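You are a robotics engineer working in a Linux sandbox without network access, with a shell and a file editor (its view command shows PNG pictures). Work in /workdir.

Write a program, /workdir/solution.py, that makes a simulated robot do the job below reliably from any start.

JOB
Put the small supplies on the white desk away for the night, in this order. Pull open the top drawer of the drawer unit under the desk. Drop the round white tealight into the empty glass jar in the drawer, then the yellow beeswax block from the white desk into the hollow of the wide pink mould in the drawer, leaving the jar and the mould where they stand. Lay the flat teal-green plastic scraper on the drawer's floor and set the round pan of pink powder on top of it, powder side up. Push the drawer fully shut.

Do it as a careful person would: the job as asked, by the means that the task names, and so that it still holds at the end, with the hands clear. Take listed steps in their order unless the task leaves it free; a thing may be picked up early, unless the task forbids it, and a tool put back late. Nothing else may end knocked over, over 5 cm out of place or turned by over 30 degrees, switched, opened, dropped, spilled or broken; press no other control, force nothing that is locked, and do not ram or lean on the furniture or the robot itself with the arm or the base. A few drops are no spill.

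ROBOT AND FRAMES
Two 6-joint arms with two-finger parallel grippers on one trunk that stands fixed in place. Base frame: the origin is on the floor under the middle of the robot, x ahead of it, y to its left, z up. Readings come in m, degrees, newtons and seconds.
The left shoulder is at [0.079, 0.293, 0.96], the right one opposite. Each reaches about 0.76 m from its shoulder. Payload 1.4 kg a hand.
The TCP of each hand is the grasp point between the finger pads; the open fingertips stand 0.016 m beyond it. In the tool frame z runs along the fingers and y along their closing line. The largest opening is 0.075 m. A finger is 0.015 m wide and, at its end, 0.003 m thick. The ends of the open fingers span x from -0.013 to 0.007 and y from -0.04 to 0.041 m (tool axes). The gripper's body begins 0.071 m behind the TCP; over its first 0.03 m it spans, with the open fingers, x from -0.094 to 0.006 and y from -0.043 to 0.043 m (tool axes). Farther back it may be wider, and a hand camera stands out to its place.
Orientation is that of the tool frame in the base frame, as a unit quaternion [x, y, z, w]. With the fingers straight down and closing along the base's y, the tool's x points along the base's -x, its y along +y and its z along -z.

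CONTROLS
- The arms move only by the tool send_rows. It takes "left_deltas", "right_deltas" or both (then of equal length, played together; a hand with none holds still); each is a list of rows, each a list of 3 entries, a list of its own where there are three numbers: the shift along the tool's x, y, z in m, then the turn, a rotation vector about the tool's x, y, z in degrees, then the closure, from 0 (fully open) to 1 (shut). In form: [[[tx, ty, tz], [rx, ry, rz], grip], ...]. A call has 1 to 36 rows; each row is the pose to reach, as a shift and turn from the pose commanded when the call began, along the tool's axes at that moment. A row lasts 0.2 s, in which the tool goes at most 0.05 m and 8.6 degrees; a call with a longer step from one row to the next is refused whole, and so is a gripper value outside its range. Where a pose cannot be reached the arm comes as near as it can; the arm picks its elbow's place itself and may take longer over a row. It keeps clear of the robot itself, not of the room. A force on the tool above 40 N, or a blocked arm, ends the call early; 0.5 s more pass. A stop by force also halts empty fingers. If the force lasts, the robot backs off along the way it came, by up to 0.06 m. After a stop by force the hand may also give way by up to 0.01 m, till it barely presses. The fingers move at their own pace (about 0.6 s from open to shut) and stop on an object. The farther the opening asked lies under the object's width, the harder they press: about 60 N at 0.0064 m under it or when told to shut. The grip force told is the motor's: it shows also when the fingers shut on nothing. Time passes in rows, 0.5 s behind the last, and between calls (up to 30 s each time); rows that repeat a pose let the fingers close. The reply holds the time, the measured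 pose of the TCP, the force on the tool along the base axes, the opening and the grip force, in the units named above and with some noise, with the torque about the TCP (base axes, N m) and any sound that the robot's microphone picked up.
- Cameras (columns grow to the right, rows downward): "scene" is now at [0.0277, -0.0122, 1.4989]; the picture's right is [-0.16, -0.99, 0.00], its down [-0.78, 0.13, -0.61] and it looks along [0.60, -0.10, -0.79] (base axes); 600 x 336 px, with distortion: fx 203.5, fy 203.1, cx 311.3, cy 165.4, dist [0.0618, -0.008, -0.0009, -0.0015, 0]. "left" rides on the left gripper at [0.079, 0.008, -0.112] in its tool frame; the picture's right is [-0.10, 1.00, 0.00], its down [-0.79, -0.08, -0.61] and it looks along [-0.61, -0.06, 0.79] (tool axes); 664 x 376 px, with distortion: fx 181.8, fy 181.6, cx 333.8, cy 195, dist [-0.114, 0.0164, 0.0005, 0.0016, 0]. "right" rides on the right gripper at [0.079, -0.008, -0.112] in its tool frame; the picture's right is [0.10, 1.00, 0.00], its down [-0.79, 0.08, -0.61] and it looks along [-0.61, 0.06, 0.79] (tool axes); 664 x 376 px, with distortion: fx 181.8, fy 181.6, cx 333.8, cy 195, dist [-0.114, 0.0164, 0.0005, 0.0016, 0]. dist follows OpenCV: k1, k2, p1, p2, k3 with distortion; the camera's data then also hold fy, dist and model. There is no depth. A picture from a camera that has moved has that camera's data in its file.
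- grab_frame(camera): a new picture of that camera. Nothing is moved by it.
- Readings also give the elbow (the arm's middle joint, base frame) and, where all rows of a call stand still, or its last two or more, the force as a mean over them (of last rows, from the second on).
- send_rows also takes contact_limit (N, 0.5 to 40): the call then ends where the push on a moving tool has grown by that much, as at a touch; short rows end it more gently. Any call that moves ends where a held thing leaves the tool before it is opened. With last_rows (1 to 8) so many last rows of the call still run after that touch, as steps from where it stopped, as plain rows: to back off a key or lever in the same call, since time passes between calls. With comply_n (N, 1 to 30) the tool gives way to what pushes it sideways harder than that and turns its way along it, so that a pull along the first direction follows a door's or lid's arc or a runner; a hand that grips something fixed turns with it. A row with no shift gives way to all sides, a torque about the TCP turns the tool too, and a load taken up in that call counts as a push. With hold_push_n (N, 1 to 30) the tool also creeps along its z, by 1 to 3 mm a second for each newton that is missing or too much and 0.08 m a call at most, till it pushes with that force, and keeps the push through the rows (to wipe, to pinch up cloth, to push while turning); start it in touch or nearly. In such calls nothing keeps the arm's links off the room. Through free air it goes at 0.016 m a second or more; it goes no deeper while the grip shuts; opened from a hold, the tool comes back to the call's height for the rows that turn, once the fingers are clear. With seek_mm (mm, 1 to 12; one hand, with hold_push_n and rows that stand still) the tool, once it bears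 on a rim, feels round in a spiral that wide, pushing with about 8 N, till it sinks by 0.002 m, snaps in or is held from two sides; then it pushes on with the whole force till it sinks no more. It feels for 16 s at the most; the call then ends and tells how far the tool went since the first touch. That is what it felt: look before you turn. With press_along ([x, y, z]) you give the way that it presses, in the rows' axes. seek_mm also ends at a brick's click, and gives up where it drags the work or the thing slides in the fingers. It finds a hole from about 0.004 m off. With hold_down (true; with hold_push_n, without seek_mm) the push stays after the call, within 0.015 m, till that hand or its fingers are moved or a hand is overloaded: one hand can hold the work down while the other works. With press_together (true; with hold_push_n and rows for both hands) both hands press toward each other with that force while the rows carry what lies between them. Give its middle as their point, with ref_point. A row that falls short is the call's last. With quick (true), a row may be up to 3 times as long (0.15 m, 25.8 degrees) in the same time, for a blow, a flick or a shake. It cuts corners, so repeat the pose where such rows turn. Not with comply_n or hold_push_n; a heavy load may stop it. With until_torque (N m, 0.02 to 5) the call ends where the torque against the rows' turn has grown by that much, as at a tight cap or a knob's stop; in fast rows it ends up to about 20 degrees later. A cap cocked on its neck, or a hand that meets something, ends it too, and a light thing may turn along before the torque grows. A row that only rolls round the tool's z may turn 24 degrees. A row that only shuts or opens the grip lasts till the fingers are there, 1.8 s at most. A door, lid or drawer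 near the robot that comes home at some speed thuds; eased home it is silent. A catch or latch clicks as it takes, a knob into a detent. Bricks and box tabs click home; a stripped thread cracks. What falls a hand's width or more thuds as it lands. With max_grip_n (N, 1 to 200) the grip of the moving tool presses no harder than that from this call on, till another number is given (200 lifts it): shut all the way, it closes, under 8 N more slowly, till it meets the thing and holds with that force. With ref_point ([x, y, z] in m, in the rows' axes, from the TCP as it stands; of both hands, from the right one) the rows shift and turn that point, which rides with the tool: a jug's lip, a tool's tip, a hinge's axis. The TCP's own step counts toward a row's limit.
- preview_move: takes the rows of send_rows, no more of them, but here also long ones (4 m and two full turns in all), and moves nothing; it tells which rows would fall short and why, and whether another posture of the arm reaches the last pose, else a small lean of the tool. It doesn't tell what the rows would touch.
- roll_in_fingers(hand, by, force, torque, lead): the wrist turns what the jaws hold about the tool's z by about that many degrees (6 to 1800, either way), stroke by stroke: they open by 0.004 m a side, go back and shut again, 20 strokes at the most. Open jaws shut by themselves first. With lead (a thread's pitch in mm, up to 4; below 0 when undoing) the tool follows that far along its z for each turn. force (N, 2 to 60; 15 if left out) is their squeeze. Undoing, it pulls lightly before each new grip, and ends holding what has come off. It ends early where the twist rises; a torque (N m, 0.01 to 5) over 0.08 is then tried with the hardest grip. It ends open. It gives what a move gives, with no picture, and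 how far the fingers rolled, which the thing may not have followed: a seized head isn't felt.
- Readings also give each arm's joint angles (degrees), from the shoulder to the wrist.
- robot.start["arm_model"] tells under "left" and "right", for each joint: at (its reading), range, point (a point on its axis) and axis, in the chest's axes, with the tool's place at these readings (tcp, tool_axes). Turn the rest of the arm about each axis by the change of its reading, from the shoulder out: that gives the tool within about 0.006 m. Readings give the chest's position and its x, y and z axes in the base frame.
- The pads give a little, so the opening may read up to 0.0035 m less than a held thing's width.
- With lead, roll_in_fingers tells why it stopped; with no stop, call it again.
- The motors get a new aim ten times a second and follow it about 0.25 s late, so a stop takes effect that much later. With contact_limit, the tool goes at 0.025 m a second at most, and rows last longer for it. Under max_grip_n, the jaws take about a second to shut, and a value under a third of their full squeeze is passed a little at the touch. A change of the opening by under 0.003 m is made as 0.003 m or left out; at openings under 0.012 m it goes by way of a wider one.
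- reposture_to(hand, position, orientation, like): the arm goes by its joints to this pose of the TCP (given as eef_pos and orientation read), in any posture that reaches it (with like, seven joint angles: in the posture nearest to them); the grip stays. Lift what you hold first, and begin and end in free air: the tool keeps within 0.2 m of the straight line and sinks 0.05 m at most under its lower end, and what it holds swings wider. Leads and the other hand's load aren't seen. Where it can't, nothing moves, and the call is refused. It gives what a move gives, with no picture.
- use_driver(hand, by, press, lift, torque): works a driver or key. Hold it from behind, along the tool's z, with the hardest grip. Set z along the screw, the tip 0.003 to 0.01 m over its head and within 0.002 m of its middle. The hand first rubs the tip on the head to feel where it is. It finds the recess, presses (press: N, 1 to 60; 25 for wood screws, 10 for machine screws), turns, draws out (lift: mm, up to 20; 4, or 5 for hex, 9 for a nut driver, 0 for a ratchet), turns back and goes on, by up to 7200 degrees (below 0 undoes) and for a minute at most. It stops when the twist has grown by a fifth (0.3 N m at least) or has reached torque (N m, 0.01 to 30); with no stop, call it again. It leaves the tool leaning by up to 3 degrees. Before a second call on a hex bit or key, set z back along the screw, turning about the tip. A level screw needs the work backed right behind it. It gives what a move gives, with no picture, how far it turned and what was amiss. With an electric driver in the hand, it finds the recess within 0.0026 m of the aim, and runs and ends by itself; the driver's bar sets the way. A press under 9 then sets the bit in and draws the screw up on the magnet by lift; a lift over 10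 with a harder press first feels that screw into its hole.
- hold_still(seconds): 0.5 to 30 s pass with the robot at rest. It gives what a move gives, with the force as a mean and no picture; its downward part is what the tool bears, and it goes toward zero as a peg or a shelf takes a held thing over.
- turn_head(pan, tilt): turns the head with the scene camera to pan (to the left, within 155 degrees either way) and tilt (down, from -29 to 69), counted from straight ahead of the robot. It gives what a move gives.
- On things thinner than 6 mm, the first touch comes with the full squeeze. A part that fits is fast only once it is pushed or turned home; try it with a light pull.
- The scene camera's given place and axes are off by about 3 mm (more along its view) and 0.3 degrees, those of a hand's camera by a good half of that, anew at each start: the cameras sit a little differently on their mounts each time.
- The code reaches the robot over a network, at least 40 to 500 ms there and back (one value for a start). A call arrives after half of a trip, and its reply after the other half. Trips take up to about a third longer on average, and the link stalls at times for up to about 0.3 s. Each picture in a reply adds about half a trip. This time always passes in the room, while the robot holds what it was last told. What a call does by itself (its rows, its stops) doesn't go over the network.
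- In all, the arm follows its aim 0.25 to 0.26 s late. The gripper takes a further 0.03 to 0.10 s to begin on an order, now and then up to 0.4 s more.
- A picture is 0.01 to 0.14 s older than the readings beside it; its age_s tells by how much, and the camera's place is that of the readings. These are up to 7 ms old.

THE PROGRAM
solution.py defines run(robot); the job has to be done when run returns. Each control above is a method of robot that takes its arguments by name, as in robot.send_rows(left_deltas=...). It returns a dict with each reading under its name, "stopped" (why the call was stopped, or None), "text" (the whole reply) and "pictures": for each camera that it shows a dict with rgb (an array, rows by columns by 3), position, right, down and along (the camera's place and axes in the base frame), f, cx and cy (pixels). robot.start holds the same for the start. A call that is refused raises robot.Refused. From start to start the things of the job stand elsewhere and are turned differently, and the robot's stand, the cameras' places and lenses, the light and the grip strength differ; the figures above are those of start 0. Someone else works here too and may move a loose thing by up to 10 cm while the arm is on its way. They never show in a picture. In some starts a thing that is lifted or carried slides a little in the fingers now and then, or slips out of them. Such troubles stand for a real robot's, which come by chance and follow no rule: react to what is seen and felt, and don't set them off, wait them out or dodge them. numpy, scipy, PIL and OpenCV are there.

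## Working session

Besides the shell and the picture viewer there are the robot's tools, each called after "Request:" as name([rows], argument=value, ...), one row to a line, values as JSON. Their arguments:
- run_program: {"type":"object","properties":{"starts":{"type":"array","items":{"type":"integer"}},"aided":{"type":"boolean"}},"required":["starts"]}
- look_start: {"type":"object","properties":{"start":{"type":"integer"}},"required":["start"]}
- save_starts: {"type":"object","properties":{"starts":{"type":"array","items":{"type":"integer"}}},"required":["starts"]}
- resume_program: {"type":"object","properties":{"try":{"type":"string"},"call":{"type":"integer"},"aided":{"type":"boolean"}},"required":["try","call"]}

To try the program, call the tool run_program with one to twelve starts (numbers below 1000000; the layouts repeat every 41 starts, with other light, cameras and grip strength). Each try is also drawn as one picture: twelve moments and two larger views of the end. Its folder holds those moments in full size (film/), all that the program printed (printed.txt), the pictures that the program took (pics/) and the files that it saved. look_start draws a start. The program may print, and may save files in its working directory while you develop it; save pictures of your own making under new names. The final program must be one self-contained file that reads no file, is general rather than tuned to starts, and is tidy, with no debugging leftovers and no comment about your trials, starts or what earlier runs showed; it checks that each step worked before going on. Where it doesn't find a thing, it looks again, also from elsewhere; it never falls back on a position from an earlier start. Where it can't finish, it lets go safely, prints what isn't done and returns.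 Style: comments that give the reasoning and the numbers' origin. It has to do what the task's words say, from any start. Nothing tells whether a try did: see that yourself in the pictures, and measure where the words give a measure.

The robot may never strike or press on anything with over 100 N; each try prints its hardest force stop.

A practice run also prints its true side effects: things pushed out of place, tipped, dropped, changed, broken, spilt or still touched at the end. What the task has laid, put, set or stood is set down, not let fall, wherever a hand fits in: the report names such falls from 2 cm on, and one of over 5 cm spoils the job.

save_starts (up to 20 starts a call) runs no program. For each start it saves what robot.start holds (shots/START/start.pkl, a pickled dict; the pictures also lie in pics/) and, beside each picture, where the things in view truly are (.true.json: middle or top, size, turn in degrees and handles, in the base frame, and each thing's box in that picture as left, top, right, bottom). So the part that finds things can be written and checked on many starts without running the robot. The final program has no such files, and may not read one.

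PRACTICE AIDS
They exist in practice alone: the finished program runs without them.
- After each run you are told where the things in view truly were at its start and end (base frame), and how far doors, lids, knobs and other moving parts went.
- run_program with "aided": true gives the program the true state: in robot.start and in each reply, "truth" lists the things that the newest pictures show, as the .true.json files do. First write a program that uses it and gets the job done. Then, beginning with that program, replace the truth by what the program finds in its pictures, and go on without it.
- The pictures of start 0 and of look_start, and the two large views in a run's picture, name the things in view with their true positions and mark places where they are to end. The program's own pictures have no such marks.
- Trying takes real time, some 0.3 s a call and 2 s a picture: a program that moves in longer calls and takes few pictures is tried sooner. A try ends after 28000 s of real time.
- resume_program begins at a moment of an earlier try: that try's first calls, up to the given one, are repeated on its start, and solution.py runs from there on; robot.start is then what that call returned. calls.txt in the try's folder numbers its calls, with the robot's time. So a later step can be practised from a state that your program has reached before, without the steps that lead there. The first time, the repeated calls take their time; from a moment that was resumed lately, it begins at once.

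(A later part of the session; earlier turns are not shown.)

```bash
cd /workdir && cat src/p6*.py src/p7*.py
```

```text
# ------------------------------------------------------------------ travelling
def parked(hand):
    """Folded, hand down, swung out to its own side: clear of the work and of the head's view."""
    return rad([88.0 * SIDE[hand], -5, 98, 80, 0, 0])


def travel(arm, goal, rng):
    """Take an empty hand to a posture, round everything that is known."""
    for margin in (0.03, 0.03, 0.018, 0.018, 0.008, 0.008):
        way = find_way(arm.q, goal, lambda q: q, spare_gap(arm, np.stack([arm.q, goal]), margin), Q_LOW, Q_HIGH, rng)
        if way is not None and (arm.follow(way, 0.2) or np.abs((arm.q - goal) * LEVER).sum() < 0.04):
            return
    raise Trouble("the %s arm finds no clear way" % arm.hand)


def carry(arm, pos, heading, tilt, rng):
    """Take a held thing to a pose, with the closing line level all the way. Where it can be done, the
    way stays low over the desk and the drawer, so that nothing could fall to the floor."""
    base = mount(arm.hand) * [1, 1, 0]

    def polar(p, yaw, lean):
        bearing = np.arctan2(*(p - base)[1::-1])
        return np.array([bearing, np.hypot(*(p - base)[:2]), p[2], wrap(yaw - bearing), lean])

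    def postures(x):
        p = base + np.stack([x[:, 1] * np.cos(x[:, 0]), x[:, 1] * np.sin(x[:, 0]), x[:, 2]], 1)
        return np.clip(arm.solve(p, pointing(x[:, 0] + x[:, 3], x[:, 4])), Q_LOW - rad(2), Q_HIGH + rad(2))

    # Each try allows more: less room, a way beside the furniture, a higher one, and a lean of the hand.
    for margin, beside, top, sway in ((0.02, 0.005, 0.87, 0.01), (0.012, 0.005, 0.87, 0.15), (0.012, 0.04, 0.9, 0.3),
                                      (0.01, 1.0, 0.95, 0.3), (0.004, 1.0, 1.0, 0.5), (0.002, 1.0, 1.0, 0.5)):
        here, rot = arm.pose()
        ends = np.stack([polar(here, heading_of(rot), tilt_of(rot)), polar(pos, heading, tilt)])
        over, spare = arm.world.overhang(np.stack([here, pos])).max() + beside, spare_gap(arm, postures(ends), margin)
        way = find_way(*ends, postures, lambda q: np.minimum(spare(q), over - arm.world.overhang(arm.pose(q)[0])),
                       np.array([-2.0, 0.12, 0.56, -2.2, ends[:, 4].min() - sway]),
                       np.array([2.0, 0.72, top, 2.2, ends[:, 4].max() + sway]), rng)
        if way is not None and (arm.follow(way, 0.15) or np.linalg.norm(arm.pose()[0] - pos) < 0.025):
            return
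    raise Trouble("the %s arm finds no clear way" % arm.hand)


def spare_gap(arm, ends, margin):
    """Clearance beyond the margin. Near an end that is itself tighter, the margin shrinks to suit."""
    tight = arm.clearance(np.clip(ends, Q_LOW + 1e-3, Q_HIGH - 1e-3)) - 0.002

    def gap_at(q):
        away = np.abs((q[:, None] - ends) * LEVER).sum(-1)
        near = np.where(away.min(1, keepdims=True) < 0.04, np.clip(q, Q_LOW + 1e-3, Q_HIGH - 1e-3), q)
        return arm.clearance(near) - np.minimum(margin, (tight + 0.1 * away).min(1))
    return gap_at


# ------------------------------------------------------------------ the drawer
DRAWER_JAW = 0.042          # the opening that comes at the handle or the panel


def drawer_holds(world):
    """Ways to hold the shut drawer: TCP, tool axes, thickness held and a cost for each."""
    # The bar, from the front and above. The hand may be swung about its closing line.
    u, pitch, swing, flip = combos([-0.04, -0.02, 0, 0.02, 0.04], rad(np.arange(10, 71, 10)),
                                   rad(np.arange(-50, 51, 10)), [0, np.pi])
    facing = np.array([[0, 0, -1.0], [1, 0, 0], [0, -1, 0]])
    rot = turn(1, -pitch) @ facing @ turn(1, swing) @ turn(2, flip)
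    bar = (world.point(0.0, u, BAR_Z) + 0.002 * (world.axes @ rot)[..., 2], world.axes @ rot,
           np.full(len(u), BAR_WIDTH), 0.3 * swing ** 2 + 2 * np.abs(u) + 0.2 * (pitch - 0.5) ** 2)
    # The top edge of the front panel, from above; of use once the drawer is out from under the desk.
    u, swing, flip = combos(np.arange(-0.15, 0.151, 0.03), rad(np.arange(-30, 51, 10)), [0.5 * np.pi, -0.5 * np.pi])
    rot = world.axes @ pointing(flip, swing)
    panel = (world.point((PANEL_FACE + PANEL_BACK) / 2, u, PANEL_TOP - 0.017) - TIP * rot[..., 2], rot,
             np.full(len(u), PANEL_FACE - PANEL_BACK), 0.25 + 0.3 * swing ** 2 + np.abs(u))
    return [np.concatenate(pair) for pair in zip(bar, panel)]


def plan_slide(arms, world, goal):
    """The hold that takes the drawer toward the opening `goal` in the fewest grips: the arm, its
    pose, the thickness held and the opening at which it has to let go."""
    pos, rot, thick, cost = drawer_holds(world)
    now, out = world.opening, world.axes[:, 0]
    stops = np.linspace(now, goal, int(abs(goal - now) / 0.03) + 2)
    gaps = []
    try:
        for stop in stops:
            world.slide_to(stop)
            at = pos + stop * out
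            gaps.append([np.min([
                arm.clearance(arm.solve(at, rot), DRAWER_JAW, skip=("handle",), touch=("front_wall",)) + 0.002,
                arm.clearance(arm.solve(at - 0.05 * rot[..., 2], rot), DRAWER_JAW),
                slack(arm.solve(at, rot)) * 0.15 + 0.002], axis=0) for arm in arms])
    finally:
        world.slide_to(now)
    gaps = np.array(gaps)                           # stop, arm, hold
    # Backward from the goal: the cheapest chain of grips from each stop on.
    rest, first = np.r_[np.full(len(stops) - 1, np.inf), 0.0], {}
    for i in range(len(stops) - 2, -1, -1):
        least = np.minimum.accumulate(gaps[i:], axis=0)[1:]
        total = np.where(least > 0.005, 1 + cost + 0.006 / np.clip(least, 1e-3, 0.02), np.inf) + rest[i + 1:, None, None]
        rest[i], first[i] = total.min(), np.unravel_index(total.argmin(), total.shape)
    if not np.isfinite(rest[0]):
        return None
    span, which, k = first[0]
    return arms[which], pos[k] + now * out, rot[k], thick[k], stops[span + 1]


def viewpoint(arms, target, ranges):
    """The arm and posture from which a hand's camera best sees `target`, clear of its own fingers
    and from one of the given distances (the first is the one wanted)."""
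    best = (np.inf, None, None)
    for arm in arms:
        bearing = np.arctan2(*(target - mount(arm.hand))[1::-1])
        yaw, tilt, far = combos(bearing + rad(np.arange(-90, 91, 22.5)), rad(np.arange(-30, 61, 10)), ranges)
        rot = pointing(yaw, tilt)
        sight = apply(rot, SIGHT)
        q = arm.solve(target - far[:, None] * sight - apply(rot, CAMERA_BALL[:3] * [1, 0, 1]), rot)
        line = target - np.linspace(0.15, 1, 18)[:, None, None] * far[:, None] * sight
        open_view = np.min([distance(line, solid).min(0) for solid in arm.world.solids([*SIZE, *BYSTANDERS]).values()], axis=0)
        cost = (3 * (1 + sight[:, 2]) + 4 * np.abs(far - ranges[0]) + 0.3 * np.abs((q - arm.q) * LEVER).sum(1)
                + 10 * np.maximum(0.04 - open_view, 0))
        cost[(arm.clearance(q) < 0.025) | (slack(q) < rad(3)) | (open_view < 0.005)] = np.inf
        if cost.min() < best[0]:
            best = (cost.min(), arm, q[cost.argmin()])
    return best[1:]


# ------------------------------------------------------- picking and placing
# A thing is taken with a level closing line and set down with the hand at the same tilt, so that
# it stays level. Far places need a tilted hand, near ones an upright one.
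TILTS = rad(np.arange(-25, 61, 5))
HEADINGS = rad(np.arange(0, 360, 15))
HOVER = 0.05                # the hand looks from this far above its grasp
# How high above a thing's foot the fingertips take it. The tealight and the block are held by
# their upper part, so that they hang well into the jar and the mould.
TIP_HEIGHT = {"tealight": 0.006, "block": 0.003, "scraper": 0.0, "pan": 0.0}
SUPPORTS = ("desk", "floor", "cord")      # what the fingertips may touch at a grasp


def grasp(thing, foot, heading, tilt):
    """TCP and tool axes that hold `thing`, with its foot at `foot`, by its middle."""
    rot, low = pointing(heading, tilt), TIP_HEIGHT[thing.name]
    middle = (low + thing.height) / 2
    beyond = (middle - low - 0.0065 * np.abs(np.sin(tilt))) / np.cos(tilt)     # a tip is 13 mm wide
    return foot + middle * UP + (beyond - TIP)[..., None] * rot[..., 2], rot


def grasp_headings(thing):
    """The headings at which the jaws meet two opposite sides, and the width between these."""
    if thing.round:
        return HEADINGS, np.full(len(HEADINGS), thing.width)
    quarters = np.arange(4) if thing.length < FULL_OPEN - 0.02 else np.array([0, 2])
    return thing.yaw + quarters * np.pi / 2, np.where(quarters % 2, thing.length, thing.width)


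def pose_costs(arm, pos, rot, width, skip, touch, rise=HOVER):
    """For hand poses that are come to from `rise` above: a cost that grows as the hand nears
    other things or a joint its end; infinite where it cannot go."""
    low, high = arm.solve(pos, rot), arm.solve(pos + rise * UP, rot)
    spare = np.minimum(np.minimum(slack(low), slack(high)), slack(arm.solve(pos - 0.012 * UP, rot)))
    cost, valid = np.full(spare.shape, np.inf), spare > 0
    gap = np.minimum(arm.clearance(low[valid], width, skip, touch), arm.clearance(high[valid], width, skip, touch))
    cost[valid] = np.where(gap > 0.002, 0.004 / np.clip(gap, 0.002, 0.02) + 0.02 / (np.minimum(spare[valid], 0.3) + 0.03), np.inf)
    return cost


def hold_costs(arm, thing, feet, headings, width, skip, touch):
    """pose_costs for holding `thing` at each of `feet`, as [tilt, foot, heading]."""
    tilt, foot, heading = np.meshgrid(TILTS, np.arange(len(feet)), headings, indexing="ij")
    pos, rot = grasp(thing, feet[foot], heading, tilt)
    return pose_costs(arm, pos, rot, width, (thing.name, "strip") + skip, touch) + 0.4 * (tilt - 0.2) ** 2


def pick_costs(arm, thing):
    """As [tilt, heading], with the headings of grasp_headings()."""
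    headings, widths = grasp_headings(thing)
    costs = [hold_costs(arm, thing, thing.pos[None], headings, jaw, (), SUPPORTS)[:, 0] + extra
             for jaw, extra in ((FULL_OPEN, 0.0), (widths.max() + 0.014, 0.3))]
    return np.minimum(*costs) + 20 * (widths - widths.min())


def free_spots(world, thing, a, u, z, room):
    """Of a grid of places, those that leave `room` between `thing` and every other thing."""
    spots = world.point(*combos(a, u), z)
    gaps = [distance(spots + 0.003 * UP, other.solid()) for other in world.things.values() if other is not thing]
    return spots[np.min(gaps + [np.ones(len(spots))], axis=0) > np.hypot(thing.length, thing.width) / 2 + room]


def home(world, thing):
    """Where the foot of `thing` may be when it is let go, and what the hand may meet there (solids
    to skip, and to touch)."""
    if thing.name == "tealight":        # fingers that opened inside the jar would wedge in it
        jar = world.things["jar"]
        return jar.pos[None] + (jar.height - TIP_HEIGHT["tealight"] + 0.003) * UP, (), ("jar",)
    if thing.name == "block":           # the hollow is some 25 mm deep
        return world.things["mould"].pos[None] + 0.018 * UP, ("mould",), ()
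    if thing.name == "pan":
        scraper = world.things["scraper"]
        return scraper.pos[None] + scraper.height * UP, (), ("scraper",)
    a = np.arange(0.06, world.opening + INNER_FRONT - 0.07, 0.03)
    return free_spots(world, thing, a, np.arange(-0.09, 0.091, 0.03), FLOOR_Z, 0.025), (), ("floor",)


class Move:
    """One pick and place: the grasp, and the foot and heading at which the hand lets go."""

    def __init__(self, arm, thing, tilt, heading, foot, end_heading, final):
        self.arm, self.name, self.tilt, self.heading = arm, thing.name, tilt, heading
        self.foot, self.end_heading, self.final = foot, end_heading, final


def lowest(costs):
    return np.unravel_index(costs.argmin(), costs.shape)


def plan_move(arms, world, thing):
    """The move that takes `thing` home; where no one grasp suits both ends, a move to a place on
    the desk from which another does. None if the thing cannot be taken where it lies."""
    headings = grasp_headings(thing)[0]
    picks = np.array([pick_costs(arm, thing) for arm in arms])                  # arm, tilt, heading
    if not np.isfinite(picks).any():
        return None
    feet, skip, touch = home(world, thing)
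    jaw = thing.width + 0.014
    ends = np.array([hold_costs(arm, thing, feet, HEADINGS, jaw, skip, touch) for arm in arms])
    if not np.isfinite(ends).any():
        raise Trouble("no hand reaches the place for the " + thing.name)
    if thing.name == "scraper":         # leave the pan a choice of tilts
        ends += 2.0 / (1 + np.isfinite(ends).any(3).sum((0, 1)))[:, None]
    direct = picks.min(2) + ends.min((2, 3))
    if direct.min() < ends.min() + picks.min() + 1.5:
        k, t = lowest(direct)
        foot, end = lowest(ends[k, t])
        return Move(arms[k], thing, TILTS[t], headings[picks[k, t].argmin()], feet[foot], HEADINGS[end], True)
    spots = free_spots(world, thing, np.arange(-0.27, -0.06, 0.05), np.arange(-0.45, 0.18, 0.05), DESK_TOP, 0.03)
    table = np.array([hold_costs(arm, thing, spots, HEADINGS, FULL_OPEN, (), SUPPORTS) for arm in arms])
    table = table + np.linalg.norm(spots - thing.pos, axis=1)[:, None]
    first = table + picks.min(2)[..., None, None]                               # arm, tilt, spot, heading
    second = (table + ends.min((2, 3))[..., None, None]).min((0, 1))            # spot, heading
    # The second grasp may come from any side that the thing's shape allows. A long thing will not
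    # lie exactly as planned, so the neighbouring headings have to do as well.
    if thing.round:
        second = second.min(1, keepdims=True)
    else:
        second = np.minimum(second, np.roll(second, len(HEADINGS) // 2, 1))
        second = second + 0.3 * np.minimum(np.maximum(np.roll(second, 1, 1), np.roll(second, -1, 1)), 6)
    across = np.abs(np.sin(headings[picks.argmin(2)] - thing.yaw)) > 0.5
    total = first + np.where(across[..., None, None], np.roll(second, len(HEADINGS) // 4, 1), second)
    if not np.isfinite(total).any():
        return None
    k, t, spot, end = lowest(total)
    return Move(arms[k], thing, TILTS[t], headings[picks[k, t].argmin()], spots[spot], HEADINGS[end], False)


def plan_drag(arms, world, thing):
    """For a thing that no level grasp reaches: the arm, the pose in which its shut fingers press on
    the thing's top, and the straight shift that brings the thing to where it can be taken."""
    angle, far = combos(rad(np.arange(0, 360, 20)), [0.05, 0.09, 0.13, 0.17, 0.21, 0.25])
    shifts = far[:, None] * np.stack([np.cos(angle), np.sin(angle), 0 * angle], 1)
    ways = thing.pos + np.linspace(0, 1, 12)[:, None, None] * shifts + 0.003 * UP
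    room = np.min([distance(ways, solid) for name, solid in world.solids((thing.name, "strip")).items()
                   if name not in ("desk", "floor")], axis=0) - np.hypot(thing.length, thing.width) / 2
    clear = (room >= np.minimum(0.008, room[0] - 0.001)).all(0) & (world.overhang(ways[-1]) == 0)
    shifts, far = shifts[clear], far[clear]
    if not len(shifts):
        return None
    # The thing may turn a little as it slides, so it should be easy to take at those headings too.
    headings = grasp_headings(thing)[0]
    gain = 4 * np.min([np.linalg.norm(thing.pos + shifts - mount(arm.hand), axis=1) for arm in arms], axis=0) + 3 * far
    for twist in rad([-15, 0, 15]):
        costs = [hold_costs(arm, thing, thing.pos + shifts, headings + twist, FULL_OPEN, (), SUPPORTS) for arm in arms]
        gain += np.minimum(np.min(costs, axis=(0, 1, 3)), 3)
    for shift in shifts[np.argsort(gain)[:12]]:
        best = (np.inf, None)
        for arm in arms:
            toward = unit((thing.pos - mount(arm.hand)) * [1, 1, 0])
            yaw, tilt, roll, short = combos(np.arctan2(toward[1], toward[0]) + rad([-30, -15, 0, 15, 30]),
                                            rad(np.arange(0, 71, 5)), rad(np.arange(-100, 101, 20)), [0, 0.008])
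            rot = pointing(yaw, tilt) @ turn(2, roll)
            corner = 0.0065 * np.abs(rot[:, 2, 0]) + 0.003 * np.abs(rot[:, 2, 1])
            pos = thing.pos - short[:, None] * toward + (thing.height + corner)[:, None] * UP - TIP * rot[..., 2]
            cost = 0.5 * tilt ** 2 + 30 * short + np.max(
                [pose_costs(arm, pos + share * shift, rot, 0.0, (thing.name, "strip"), SUPPORTS)
                 for share in (0, 0.33, 0.67, 1)], axis=0)
            if cost.min() < best[0]:
                best = (cost.min(), (arm, pos[cost.argmin()], rot[cost.argmin()], shift))
        if best[1]:
            return best[1]
    return None
```

```bash
cd /workdir && cat src/p8*.py src/dev_log.py src/dev_a.py dev/sim.py dev/tr.py dev/cache.py dev/mos.py
```

```text
# --------------------------------------------------------------------- the job
GRIP_FORCE = 20             # N


class Job:
    def __init__(self, robot):
        self.robot, self.world, self.rng = robot, World(), np.random.default_rng(0)
        self.arms = [Arm(robot, hand, self.world) for hand in SIDE]
        self.arms[0].other, self.arms[1].other = self.arms[::-1]

    # ---- looking
    def head_view(self, target):
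        sight = target - np.array(self.robot.start["pictures"]["scene"]["position"])
        pan, tilt = np.degrees([np.arctan2(sight[1], sight[0]), np.arctan2(-sight[2], np.hypot(*sight[:2]))])
        self.robot.turn_head(pan=float(np.clip(pan, -100, 100)), tilt=float(np.clip(tilt, 0, 68)))
        view = View(self.robot.grab_frame(camera="scene")["pictures"]["scene"])
        view.hide_robot(self.arms)
        return view

    def hand_view(self, arm):
        return hand_view(arm, self.robot.grab_frame(camera=arm.hand)["pictures"][arm.hand])

    def look_at(self, target, ranges=(0.24, 0.2, 0.3, 0.36, 0.45), arms=None):
        arm, q = viewpoint(arms or self.arms, target, ranges)
        if arm is None:
            return None
        self.go(arm, q)
        return self.hand_view(arm)

    # ---- moving
    def park(self, arm):
        if np.abs(arm.q - parked(arm.hand)).max() > 0.1:
            travel(arm, parked(arm.hand), self.rng)

    def go(self, arm, q):
        self.park(arm.other)
        travel(arm, q, self.rng)

    def slide_drawer(self, goal):
        world = self.world
        out = world.axes[:, 0]
        for _ in range(6):
            if abs(world.opening - goal) < 0.012:
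                return
            for arm in self.arms:
                self.park(arm)
            plan = plan_slide(self.arms, world, goal)
            if plan is None:
                raise Trouble("the drawer is out of reach")
            arm, pos, rot, thick, stop = plan
            self.robot.say("slide", arm.hand, pos, rot[:, 2], thick, stop)
            arm.fingers(DRAWER_JAW)
            self.go(arm, arm.solve(pos - 0.05 * rot[:, 2], rot))
            self.hand_view(arm)
            arm.move(pos - 0.03 * rot[:, 2], rot)
            arm.move(pos, rot, 0.06, free=False)
            arm.fingers(0, force=40)
            self.robot.say("held", arm.width, world.local(arm.pos), world.local(pos))
            if abs(arm.width - thick) < 0.004:
                first, start = arm.pos, world.opening
                # The drawer's friction holds the soft arm back by up to 25 mm.
                aim = pos + (stop - start) * out
                arm.move(aim, rot, 0.1, free=False)
                for _ in range(6 if stop == goal else 0):
                    before = arm.pos
                    arm.nudge(np.sign(stop - start) * 0.012 * out)
                    if np.linalg.norm(arm.pos - before) < 0.005:
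                        break
                world.slide_to(np.clip(start + (arm.pos - first) @ out - 0.008 * np.sign(stop - start), 0, TRAVEL))
                self.robot.say("opening", world.opening, start + (arm.pos - first) @ out, arm.width)
                arm.move(arm.pose()[0], rot, free=False)
            arm.fingers(DRAWER_JAW)
            arm.move(arm.pose()[0] - 0.05 * rot[:, 2], rot)
            self.hand_view(arm)

    # ---- moving things
    def put(self, name):
        """Bring a thing home, in as many moves as it takes."""
        for _ in range(10):
            thing = self.world.things[name]
            move = plan_move(self.arms, self.world, thing)
            if move is None:
                self.drag(thing)
                continue
            self.robot.say("move", name, move.arm.hand, np.degrees([move.tilt, move.heading, move.end_heading]), move.foot, move.final)
            if self.pick(move) and self.place(move) and move.final:
                return
        raise Trouble("the %s could not be put in its place" % name)

    def pick(self, move):
        arm, planned = move.arm, self.world.things[move.name]
        pos, rot = grasp(planned, planned.pos, move.heading, move.tilt)
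        width = planned.width if planned.round or abs(np.sin(move.heading - planned.yaw)) < 0.5 else planned.length
        jaws = np.linspace(FULL_OPEN, width + 0.014, 4)
        gaps = [min(arm.clearance(arm.solve(pos, rot), jaw, (move.name, "strip"), SUPPORTS), 0.006) for jaw in jaws]
        arm.fingers(jaws[np.argmax(gaps)])
        self.go(arm, arm.solve(pos + HOVER * UP, rot))
        thing = self.see(arm, move.name)
        if thing is None or np.linalg.norm((thing.pos - planned.pos)[:2]) > 0.015:
            return False
        heading = move.heading + (0 if thing.round else wrap(thing.yaw - planned.yaw, np.pi))
        pos, rot = grasp(thing, thing.pos, heading, move.tilt)
        arm.move(pos + 0.025 * UP, rot)
        self.see(arm, move.name)
        met = arm.touch_down(pos - TIP_HEIGHT[move.name] * UP, rot)
        self.robot.say("touch", met, arm.pose()[0] - pos + TIP_HEIGHT[move.name] * UP)
        arm.move(np.r_[pos[:2], arm.pose()[0][2] + TIP_HEIGHT[move.name]], rot, free=False)
        arm.fingers(0, force=GRIP_FORCE)
        self.robot.say("grip", arm.width, width, arm.pose()[0] - pos)
        if abs(arm.width - width) > 0.005:
            arm.fingers(FULL_OPEN)
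            arm.move(pos + HOVER * UP, rot)
            return False
        del self.world.things[move.name]
        self.held = thing
        rim = rad(np.arange(0, 360, 45))
        outline = np.stack([thing.length / 2 * np.cos(rim), thing.width / 2 * np.sin(rim), 0 * rim], 1)
        arm.load = np.c_[(thing.pos + outline @ turn(2, thing.yaw).T - pos) @ rot, np.full(len(rim), 0.001)]
        arm.move(pos + HOVER * UP, rot)
        self.hand_view(arm)
        return True

    def place(self, move):
        arm, thing = move.arm, self.held
        pos, rot = grasp(thing, move.foot, move.end_heading, move.tilt)
        ahead = turn(2, move.end_heading)[:, 0]
        spots = [pos + rise * UP + on * ahead for rise, on in ((0.08, 0.03), (0.07, 0.015), (0.07, 0), (HOVER, 0))]
        gaps = np.minimum(arm.clearance(arm.solve(np.array(spots), rot)), 0.012)
        carry(arm, spots[gaps.argmax()], move.end_heading, move.tilt, self.rng)
        self.hand_view(arm)
        arm.move(pos + 0.03 * UP, rot)
        self.hand_view(arm)
        if move.final and move.name == "tealight":
            arm.move(pos, rot, 0.04)
        else:
            met = arm.touch_down(pos, rot)
            self.robot.say("touch", met, arm.pose()[0] - pos)
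            arm.move(arm.pose()[0], rot, free=False)
        self.robot.say("release", arm.width, arm.pose()[0] - pos)
        arm.fingers(arm.width + (0.008 if move.name == "tealight" else 0.014))
        arm.load, self.held = np.zeros((0, 4)), None
        self.world.things[move.name] = Thing(move.name, move.foot, thing.yaw + move.end_heading - move.heading)
        arm.move(pos + HOVER * UP, rot)
        arm.fingers(FULL_OPEN)
        self.see(arm, move.name)
        return True

    def drag(self, thing):
        plan = plan_drag(self.arms, self.world, thing)
        if plan is None:
            raise Trouble("the %s is out of reach" % thing.name)
        arm, pos, rot, shift = plan
        self.robot.say("drag", thing.name, arm.hand, pos, rot[:, 2], shift)
        arm.fingers(FULL_OPEN)
        self.go(arm, arm.solve(pos + HOVER * UP, rot))
        seen = self.see(arm, thing.name)
        if seen is None or np.linalg.norm((seen.pos - thing.pos)[:2]) > 0.015:
            return
        pos = pos + seen.pos - thing.pos
        arm.fingers(0.0)
        arm.move(pos + 0.02 * UP, rot)
        met = arm.touch_down(pos, rot)
        self.robot.say("touch", met, arm.pose()[0] - pos)
        pos[2] = arm.pose()[0][2]
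        arm.move(pos + shift, rot, 0.06, free=False, press=0.012)
        arm.move(arm.pose()[0] + HOVER * UP, rot)
        arm.fingers(FULL_OPEN)
        self.world.things[thing.name] = Thing(thing.name, thing.pos + shift, thing.yaw)
        self.see(arm, thing.name)




# ---- development only
import pickle as _pk, time as _tm, traceback as _tb
class _Spy:
    def __init__(s, robot):
        s._r = robot; s.log = [("start", {}, robot.start)]; s.start = robot.start; s.Refused = robot.Refused
        s.truth = {}; s._t(robot.start); s.f = open("trace.txt", "w")
    def _t(s, r):
        for t in r.get("truth") or []:
            d = s.truth.get("top drawer unit drawer")
            if t["name"] == "yellow beeswax block" and d and np.cross(d["axis"], np.subtract(t["centre"], d["centre"]))[2] < -0.9: continue
            s.truth[t["name"]] = t
    def __getattr__(s, name):
        def call(**k):
            r = getattr(s._r, name)(**k); s.log.append((name, k, r)); s._t(r)
            extra = [l for l in r["text"].split("\n") if not l.startswith(("left_", "right_", "chest", "head", "time_s", "taken")) and "allow" not in l]
            h = "left" if "left_deltas" in k else "right" if "right_deltas" in k else k.get("hand")
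            if h and h + "_eef_pos" in r:
                s.f.write(f"  #{len(s.log)-1} {r['time_s']} {h[0]} n={len(k.get(h+'_deltas', []))} {r[h+'_eef_pos']} F{r[h+'_force']} w={r[h+'_width']} g={r[h+'_grip_force']} {r['stopped'] or ''} {extra or ''}\n")
            else: s.f.write(f"  #{len(s.log)-1} {name} {k} {extra or ''}\n")
            s.f.flush(); return r
        return call
    def say(s, *a):
        s.f.write(" ".join(str(x) for x in a) + "\n"); s.f.flush()
    def dump(s):
        for n, k, r in s.log:
            for p in r.get("pictures", {}).values():
                if "rgb" in p and not isinstance(p["rgb"], bytes): p["rgb"] = cv2.imencode(".png", p["rgb"])[1].tobytes()
        _pk.dump(s.log, open("log.pkl", "wb")); _pk.dump(_MOVES, open("moves.pkl", "wb"))
_MOVES = []
_follow = Arm.follow
def _f(self, path, speed=0.15, free=True, press=0.0):
    q0, c0, b0 = self.q.copy(), self.command.copy(), self.band.copy()
    ok = _follow(self, path, speed, free, press)
    _MOVES.append(dict(hand=self.hand, q0=q0, c0=c0, band=b0, path=path[-12:], c=self.command.copy(), q=self.q.copy(), free=free, ok=ok, speed=speed, shift=self.shift.copy(), n=len(self.robot.log)))
    return ok
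Arm.follow = _f
np.set_printoptions(precision=4, suppress=True, linewidth=200)
NAMES={'tealight':'tealight','yellow beeswax block':'block','green plastic wax scraper':'scraper','pan of pink mica':'pan','red glue tape roller':'roller','spare candle jar':'jar','flat pink lotus mould':'mould'}
def _fill(w,T):
    dr=T['top drawer unit drawer']
    if w.origin is None:
        w.heading=np.arctan2(dr['axis'][1],dr['axis'][0]);w.opening=dr['now']
        w.origin=np.array(dr['handles'][0])-w.axes[:,0]*dr['now'];w.origin[2]=0
    for k,n in NAMES.items():
        if k in T: w.things[n]=Thing(n,[*T[k]['centre'][:2],T[k]['foot_top_z'][0]],rad(T[k]['yaw']))
class DevJob(Job):
    def see(self,arm,name):
        self.hand_view(arm); _fill(self.world,self.robot.truth); return self.world.things.get(name)
def run(robot):
    robot=_Spy(robot)
    try:
        j=DevJob(robot);w=j.world
        for a in j.arms: a.follow(np.linspace(a.q,parked(a.hand),20)[1:],0.2)
        v=j.head_view(np.array([0.55,0,0.75]))
        _fill(w,robot.truth)
        j.head_view(w.point(-0.1,-0.05,0.75))
        _fill(w,robot.truth)
        j.slide_drawer(TRAVEL)
        for a in j.arms: j.park(a); a.fingers(0.075)
        j.head_view(w.point(0.2,0,0.56))
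        _fill(w,robot.truth)
        w.things['pegs']=Thing('pegs',w.point(w.opening-.155,-.108,FLOOR_Z),w.heading)
        for p in [(0.2,0,0.54),(-0.15,0.05,0.75),(-0.15,-0.25,0.75)]:
            j.look_at(w.point(*p),(0.3,0.26,0.36,0.45) if p[2]<0.7 else (0.24,0.2,0.3,0.36,0.45))
        _fill(w,robot.truth)
        for n in ('jar','mould'): robot.say(n, w.local(w.things[n].pos)-[w.opening,0,0], np.degrees(w.things[n].yaw-w.heading))
        for n in ('tealight','block','scraper','pan'): j.put(n)
        for a in j.arms: j.park(a)
        j.head_view(w.point(0.2,0,0.56))
        j.slide_drawer(0.0)
        for a in j.arms: j.park(a)
        j.head_view(w.point(0,0,0.6))
    except Exception: print(_tb.format_exc()[-500:])
    robot.dump()
import sys,pickle,json,glob,time
exec(''.join(open(f).read() for f in sorted(glob.glob('/workdir/src/p*.py'))))
np.set_printoptions(precision=3,suppress=True,linewidth=200)
NAMES={'tealight':'tealight','yellow beeswax block':'block','green plastic wax scraper':'scraper','pan of pink mica':'pan','red glue tape roller':'roller','spare candle jar':'jar','flat pink lotus mould':'mould'}
SZ={'roller':(.08,.038,.016,.012),'pegs':(.09,.09,.015,.002)}
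class Fake:
    def __init__(s,n): s.start=pickle.load(open(f'/workdir/shots/{n}/start.pkl','rb'))
def truth(s):
    th={}
    for c in ['scene','left','right']:
        for t in json.load(open(f'/workdir/shots/{s}/pics/000_{c}.true.json'))['things']: th[t['name']]=t
    return th
def fill(w,T):
    dr=T['top drawer unit drawer'];w.heading=np.arctan2(dr['axis'][1],dr['axis'][0]);w.opening=dr['now']
    w.origin=np.array(dr['handles'][0])-w.axes[:,0]*dr['now'];w.origin[2]=0
    for k,n in NAMES.items():
        if k in T: w.things[n]=Thing(n,[*T[k]['centre'][:2],T[k]['foot_top_z'][0]],rad(T[k]['yaw']),SZ.get(n))
def setup(s):
    w=World();fill(w,truth(s));r=Fake(s);A=[Arm(r,h,w) for h in SIDE];A[0].other,A[1].other=A[1],A[0]
    for a in A: a.q=parked(a.hand)
    return w,A
def load(run):
    L=pickle.load(open(run+'/log.pkl','rb'))
    for n,k,r in L:
        for p in r.get('pictures',{}).values():
            if isinstance(p['rgb'],bytes): p['rgb']=cv2.imdecode(np.frombuffer(p['rgb'],np.uint8),1)
    return L
def replay(run):
    """yield (index, camera, view, world(truth), arms, truthdict) for each picture of a run"""
    L=load(run);class_=type('R',(),{'start':L[0][2]});w=World();A=[Arm(class_,h,w) for h in SIDE];A[0].other,A[1].other=A[1],A[0];T={}
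    for i,(n,k,r) in enumerate(L):
        for t in r.get('truth') or []:
            d=T.get('top drawer unit drawer')
            if t['name']=='yellow beeswax block' and d and np.cross(d['axis'],np.subtract(t['centre'],d['centre']))[2]<-0.9: continue
            T[t['name']]=t
        if 'top drawer unit drawer' in T: fill(w,T)
        if 'left_eef_pos' in r:
            for a in A: a.note(r)
        if n=='grab_frame':
            c=k['camera'];p=r['pictures'][c]
            if c=='scene': v=View(p);v.hide_robot(A)
            else: v=hand_view(A[c=='right'],p)
            yield i,c,v,w,A,T
def plan_img(v,centre,half,res,yaw=0):
    g=np.arange(-half,half,res);y,x=np.meshgrid(-g,-g);P=np.array(centre)+np.stack([x,y,0*x],-1)@turn(2,yaw).T
    uv=v.project(P).astype(np.float32);return cv2.remap(v.rgb,uv[...,0],uv[...,1],cv2.INTER_CUBIC).clip(0,255).astype(np.uint8)
def save(name,ims,cols):
    ims=list(ims)
    while len(ims)%cols: ims.append(ims[0]*0)
    cv2.imwrite(name,np.vstack([np.hstack(ims[i:i+cols]) for i in range(0,len(ims),cols)])[...,::-1])
def views(pattern='*'):
    for f in sorted(glob.glob(f'/tmp/views/{pattern}.pkl')):
        for d in pickle.load(open(f,'rb')):
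            v=View.__new__(View);v.__dict__.update(d['v']);v.rgb=v.rgb.astype(np.float32);v.grey=v.rgb.mean(2);d['v']=v
            w=World();w.origin,w.heading,w.opening=d['origin'],d['heading'],d['opening']
            for n,t in d['T'].items(): w.things[n]=Thing(n,[*t['centre'][:2],t['foot_top_z'][0]],rad(t['yaw']),SZ.get(n))
            d['w']=w;yield d
def crop(v,P,half,size=220,marks=()):
    uv=v.project(np.array(P));k=size/(2*half)
    M=np.array([[k,0,size/2-k*uv[0]],[0,k,size/2-k*uv[1]]]);im=cv2.warpAffine(v.rgb,M,(size,size),flags=cv2.INTER_CUBIC).clip(0,255).astype(np.uint8)
    for pts,col in marks:
        for p in np.reshape(pts,(-1,2)): cv2.circle(im,tuple(np.round(M@np.r_[p,1]).astype(int).tolist()),1,col,-1)
    return im
# python3 dev/tr.py run name first last : trace lines with the true place of a thing
exec(open('/workdir/dev/sim.py').read())
run,name,a,b=sys.argv[1],sys.argv[2],int(sys.argv[3]),int(sys.argv[4])
L=pickle.load(open(f'runs/{run}/log.pkl','rb'));full={v:k for k,v in NAMES.items()}[name];on=False
for l in open(f'runs/{run}/trace.txt'):
    if l.startswith('  #'):
        i=int(l.split()[0][1:]);on=a<=i<=b
        t=[t for t in L[i][2].get('truth') or [] if t['name']==full]
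        if on: print(l.rstrip()[:100].replace(', ',','),'|',(t[0]['centre'],t[0]['yaw'],t[0]['tilt']) if t else '')
    elif on: print(l.rstrip()[:120])
# cache views: python3 dev/cache.py run...  -> /tmp/views/<run>.pkl : list of dicts
exec(open('/workdir/dev/sim.py').read())
import os,copy
os.makedirs('/tmp/views',exist_ok=True)
for run in sys.argv[1:]:
    out=[]
    for i,c,v,w,A,T in replay('runs/'+run):
        a=A[c=='right']
        cur={NAMES[k]:dict(t) for k,t in T.items() if k in NAMES}
        d=dict(v.__dict__);d['rgb']=v.rgb.astype(np.uint8);del d['grey']
        out.append(dict(run=run,i=i,cam=c,v=d,origin=w.origin,heading=w.heading,opening=w.opening,T=cur,q=a.q.copy(),width=a.width,pose=a.pose(),offset=a.offset.copy(),
          pegs=[t['centre'] for k,t in T.items() if 'peg jaw' in k]))
    pickle.dump(out,open(f'/tmp/views/{run}.pkl','wb'))
import sys,cv2,numpy as np
# usage: mos.py out cols scale files...
out,cols,sc=sys.argv[1],int(sys.argv[2]),float(sys.argv[3])
ims=[]
for f in sys.argv[4:]:
    im=cv2.imread(f);c=np.zeros((376,664,3),np.uint8)
    if im.shape[0]>376 or im.shape[1]>664: 
        k=min(376/im.shape[0],664/im.shape[1]);im=cv2.resize(im,None,fx=k,fy=k,interpolation=cv2.INTER_AREA)
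    c[:im.shape[0],:im.shape[1]]=im
    c=cv2.resize(c,None,fx=sc,fy=sc,interpolation=cv2.INTER_CUBIC if sc>1 else cv2.INTER_AREA)
    cv2.putText(c,f.split('/')[-1][:-4],(5,18),0,0.55,(0,0,255),2);ims.append(c)
while len(ims)%cols: ims.append(ims[0]*0)
cv2.imwrite(out,np.vstack([np.hstack(ims[i:i+cols]) for i in range(0,len(ims),cols)]))
```

```bash
cd /workdir && ls runs runs/010_start8 | head -50; cat /tmp/t4.py; cat /tmp/t5.py; grep -v '^  #' runs/010_start8/trace.txt | cut -c1-150
```

```text
runs:
002_start1
004_start0
005_start0
006_start27
007_start36
007_start8
008_start0
008_start5
009_start0
009_start8
010_start0
010_start22
010_start7
010_start8
011_start8

runs/010_start8:
calls.txt
film
film.png
log.pkl
moves.pkl
pics
printed.txt
solution.py
trace.txt
exec(open('/workdir/dev/sim.py').read())
for s in [0,1,2,3,4,6,8,17,21,22,39]:
    w,A=setup(s)
    w.things['jar']=Thing('jar',w.point(-.38,.095,FLOOR_Z));w.things['mould']=Thing('mould',w.point(-.51,-.04,FLOOR_Z));w.things['pegs']=Thing('pegs',w.point(-.155,-.108,FLOOR_Z),w.heading)
    w.slide_to(.535);out=[];t0=time.time()
    for n in ('tealight','block','scraper','pan'):
        t=w.things[n]
        for _ in range(4):
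            m=plan_move(A,w,t)
            if m is None:
                d=plan_drag(A,w,t)
                if d is None: out.append(n+' STUCK');break
                out.append(f"drag {d[0].hand[0]} {np.linalg.norm(d[3]):.2f} tilt{np.degrees(np.arccos(-d[2][2,2])):.0f}");t.pos=t.pos+d[3];continue
            out.append(f"{n[0]}{'' if m.final else '-stage'} {m.arm.hand[0]} {np.degrees(m.tilt):.0f}")
            t.pos=m.foot.copy();t.yaw+=m.end_heading-m.heading
            if m.final: break
    print(s,' | '.join(out),'%.0fs'%(time.time()-t0))
exec(open('/workdir/dev/sim.py').read())
print(tilt_of(pointing(.3,.4)),heading_of(pointing(.3,.4)))
from collections import Counter
C=Counter()
for s in range(40):
    w,A=setup(s);o=[]
    for goal in (TRAVEL,0):
        while abs(w.opening-goal)>.01:
            p=plan_slide(A,w,goal)
            if p is None: o.append('NONE');break
            o.append(f"{p[0].hand[0]}{'b' if p[3]<.013 else 'P'}{p[4]:.2f}");w.slide_to(p[4])
    C[(round(np.degrees(w.heading)/45)*45,' '.join(o))]+=1
for k in sorted(C): print(k,C[k])
slide right [0.441  0.2333 0.5689] [ 0.5     0.6634 -0.5567] 0.012 0.535
held 0.0114 [-0.0007 -0.0387  0.5689] [-0.0013 -0.039   0.5689]
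opening 0.5337 0.5417 0.0117
jar [-0.4157  0.128   0.537 ] 216.0
mould [-0.3317 -0.059   0.537 ] 258.00000000000006
move tealight left [ 25.   0. 345.] [0.608 0.114 0.602] True
touch True [-0.0001  0.001  -0.0008]
grip 0.0371 0.038 [-0.0035 -0.0027 -0.0016]
release 0.0371 [-0.0011 -0.0012  0.0011]
move block left [ 25. 316.   0.] [0.421 0.03  0.555] True
touch True [-0.0016 -0.0027 -0.0006]
grip 0.0295 0.03 [0.0001 0.0009 0.0002]
touch True [-0.0001  0.0004 -0.0015]
release 0.0295 [ 0.0005  0.0004 -0.0009]
move scraper left [ 10. -79. 345.] [0.51  0.142 0.537] True
touch True [-0.0012  0.0003 -0.0006]
grip 0.0495 0.05 [-0.0004 -0.0011  0.    ]
touch True [ 0.0041 -0.0003  0.0009]
release 0.0495 [ 0.0053 -0.0018  0.0016]
move pan left [15.  0.  0.] [0.516 0.143 0.544] True
touch True [-0.0001  0.0002 -0.0006]
grip 0.0486 0.05 [ 0.001   0.0009 -0.0002]
touch True [ 0.0086 -0.0019  0.001 ]
release 0.0486 [ 0.0085 -0.0012  0.0015]
slide right [ 0.441  -0.3004  0.5689] [ 0.5     0.6634 -0.5567] 0.012 0.0
held 0.0114 [ 0.5313 -0.037   0.5699] [ 0.5324 -0.039   0.5689]
opening 0.0037999999999999076 -0.0042000000000000925 0.0114
```

View /workdir/start0/pics/000_scene.png

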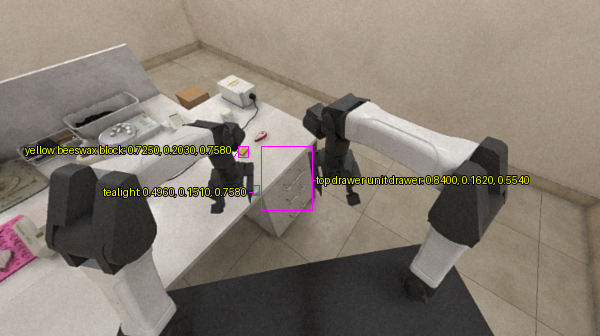

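View /workdir/runs/010_start8/film.png

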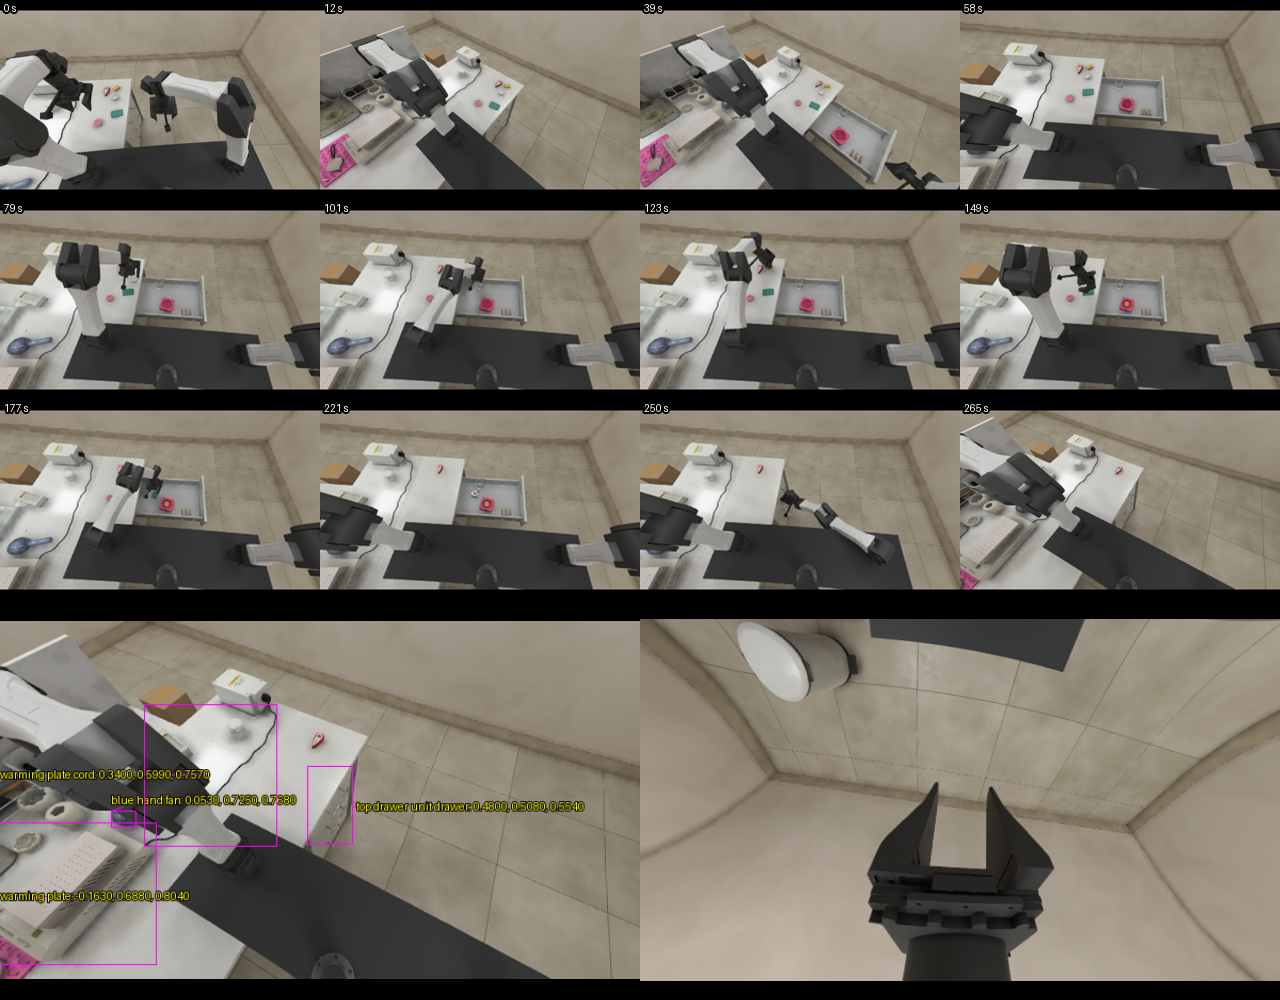

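```bash
cd /workdir && cat runs/010_start8/printed.txt | head; ls /tmp/views | head -60 | tr '\n' ' '; cat /tmp/t13.py; cat /tmp/t9.py
```

```text
000_start0.pkl 000_start1.pkl 000_start10.pkl 000_start11.pkl 000_start12.pkl 000_start13.pkl 000_start14.pkl 000_start15.pkl 000_start16.pkl 000_start17.pkl 000_start18.pkl 000_start19.pkl 000_start2.pkl 000_start20.pkl 000_start21.pkl 000_start22.pkl 000_start23.pkl 000_start24.pkl 000_start25.pkl 000_start26.pkl 000_start27.pkl 000_start28.pkl 000_start29.pkl 000_start3.pkl 000_start30.pkl 000_start31.pkl 000_start32.pkl 000_start33.pkl 000_start34.pkl 000_start35.pkl 000_start36.pkl 000_start37.pkl 000_start38.pkl 000_start39.pkl 000_start4.pkl 000_start5.pkl 000_start6.pkl 000_start7.pkl 000_start8.pkl 000_start9.pkl 008_start0.pkl 008_start5.pkl 009_start0.pkl 010_start0.pkl 010_start22.pkl 010_start7.pkl 010_start8.pkl exec(open('/workdir/dev/sim.py').read())
def job(f):
  out=[]
  for d in views(f):
    v,w=d['v'],d['w']
    if v.pos[2]<.62: continue
    S=Sight(v,w)
    for n,level in (('tealight',DESK_TOP),('jar',FLOOR_Z),('block',DESK_TOP),('scraper',DESK_TOP),('pan',DESK_TOP),('mould',FLOOR_Z),('roller',DESK_TOP),('pegs',FLOOR_Z)):
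        if level not in regions(w) or v.pos[2]<level+.05: continue
        t=w.things.get(n);t0=time.time();S.score=0
        if n=='pegs' and d['pegs']: t=Thing(n,np.r_[np.mean(d['pegs'],0)[:2],FLOOR_Z],0,SZ[n])
        c=S.bystander(n,level) if n in BYSTANDERS else (S.find(n,level) or [None])[0];r=el=vis=0;err=9
        if t is not None:
            P=t.pos+t.height*UP;r=np.linalg.norm(P-v.pos);el=np.degrees(np.arcsin((v.pos[2]-P[2])/r));vis=S.in_sight(P+circle(t.width/2,0)).mean()*(abs(t.pos[2]-level)<.004)
            if c: err=np.linalg.norm((c.pos-t.pos)[:2])
        out.append(dict(n=n,run=d['run'],i=d['i'],cam=d['cam'],r=r,el=el,vis=vis,c=c and c.pos,err=err,s=S.score,dt=time.time()-t0,t=t and t.pos,dyaw=np.degrees(abs(wrap(c.yaw-t.yaw,np.pi/(1+(n=='mould'))))) if c and t else 0))
  return out
if __name__=='__main__':
  import multiprocessing as mp,os
  with mp.Pool(2) as p: R=sum(p.map(job,[os.path.basename(f)[:-4] for f in glob.glob('/tmp/views/%s.pkl'%(sys.argv[1] if len(sys.argv)>1 else '*'))]),[])
  pickle.dump(R,open('/tmp/r13.pkl','wb'));tag=lambda x:f"{x['run'][1:3]}_{x['run'][9:]}/{x['i']}{x['cam'][0]}"
  for n in [*SIZE,*BYSTANDERS]:
    X=[x for x in R if x['n']==n];print(n,'time %.2f'%np.mean([x['dt'] for x in X]))
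    for name,sel in (('near',lambda x:x['r']<.3),('far',lambda x:x['r']>=.3 and x['r']<.55 and x['cam']!='scene'),('head',lambda x:x['cam']=='scene')):
        Y=[x for x in X if x['vis']>.95 and sel(x) and x['el']>24];G=[x for x in Y if x['err']<.04]
        if Y: print('  ',name,len(G),'/',len(Y),'err',np.percentile([1000*x['err'] for x in G] or [0],[50,90]).round(),'yaw',np.percentile([x['dyaw'] for x in G] or [0],[50,95]).round() if n in('block','scraper','mould') else '','miss',[(tag(x),round(float(x['s']),2)) for x in Y if x['err']>=.04][:6])
    print('   FALSE',[(tag(x),round(float(x['s']),2),round(float(x['err']),2)) for x in X if x['c'] is not None and .04<=x['err']<9][:8],'untold',sum(x['c'] is not None and x['err']==9 for x in X))
exec(open('/workdir/dev/sim.py').read())
def fits():
  R=[]
  for d,S in DS:
    v,w=d['v'],d['w'];row={}
    for n,t in w.things.items():
        if n not in SHAPE and n not in DRAWING: continue
        if not (abs(t.pos[2]-.75)<.002 or (w.opening>.5 and abs(t.pos[2]-FLOOR_Z)<.002)): continue
        r=np.linalg.norm(t.pos-v.pos)
        if r>.42 or not S.in_sight(t.pos[None]+[0,0,t.height])[0]: continue
        if n in DRAWING:
            sc,p=S.match_freely(n,S.match(n,t.pos,22)[1]);f=(np.r_[p,t.yaw],S.in_sight(p+DRAWING[n][0][0]+.02*UP).mean(),sc)
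        else:
            f=max([S.fit(n,[*(t.pos+dz*UP),t.yaw+k],[.02,.02,.015,.2]) for dz in (-.01,0,.01) for k in ([0,np.pi] if n=='scraper' else [0])],key=lambda f:f[2])
            f=S.fit(n,f[0],[.05,.05,.05,.2],(3,2,2))
        row[n]=(f,t.pos,t.yaw,r)
    R.append((d['run'],d['i'],v.pos,row))
  return R
def report(R,verbose=False):
  out={}
  for run,i,c,row in R:
    ok={n:x for n,x in row.items() if x[0][1]>.85 and x[0][2]>(.6 if n in SHAPE else .4)}
    for n,x in row.items():
        if x[0][1]>.85: out.setdefault(n,{}).setdefault('match',[]).append(x[0][2]);out[n].setdefault('dz',[]).append(1000*(x[0][0][2]-x[1][2]))
    if verbose and i and any(x[3]<.26 for x in ok.values()): print(run,i,*[f"{n[:3]} r{x[3]:.2f} m{x[0][2]:.2f} {np.round(1000*(x[0][0][:3]-x[1])).astype(int)}" for n,x in ok.items() if x[3]<.33])
    if len(ok)<2: continue
    A=np.eye(3)/.01**2;b=np.zeros(3)
    for n,x in ok.items():
        h=SIZE[n][2]*.7*UP;u=unit(x[0][0][:3]+h-c);P=(np.eye(3)-np.outer(u,u))/(.003*x[3]+.0003)**2;A+=P;b+=P@(x[1]+h-c)
    s=np.linalg.solve(A,b);C=np.linalg.inv(A)
    for n,x in ok.items():
        h=SIZE[n][2]*.7*UP;u=unit(x[0][0][:3]+h-c)
        if np.sqrt(u@C@u)/x[3]<.015: out[n].setdefault('scale',[]).append(100*(np.linalg.norm(x[1]+h-c-s)/np.linalg.norm(x[0][0][:3]+h-c)-1))
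  for n,o in out.items(): print(n,*[f"{k}[{len(a)}] {np.percentile(a,[10,50,90]).round(2)}" for k,a in o.items()])
DS=[(d,Sight(d['v'],d['w'])) for d in views() if d['cam']!='scene' and d['v'].pos[2]>.62]
if __name__=='__main__':
    R=fits();pickle.dump(R,open('/tmp/fits.pkl','wb'));report(R,len(sys.argv)>1)
```

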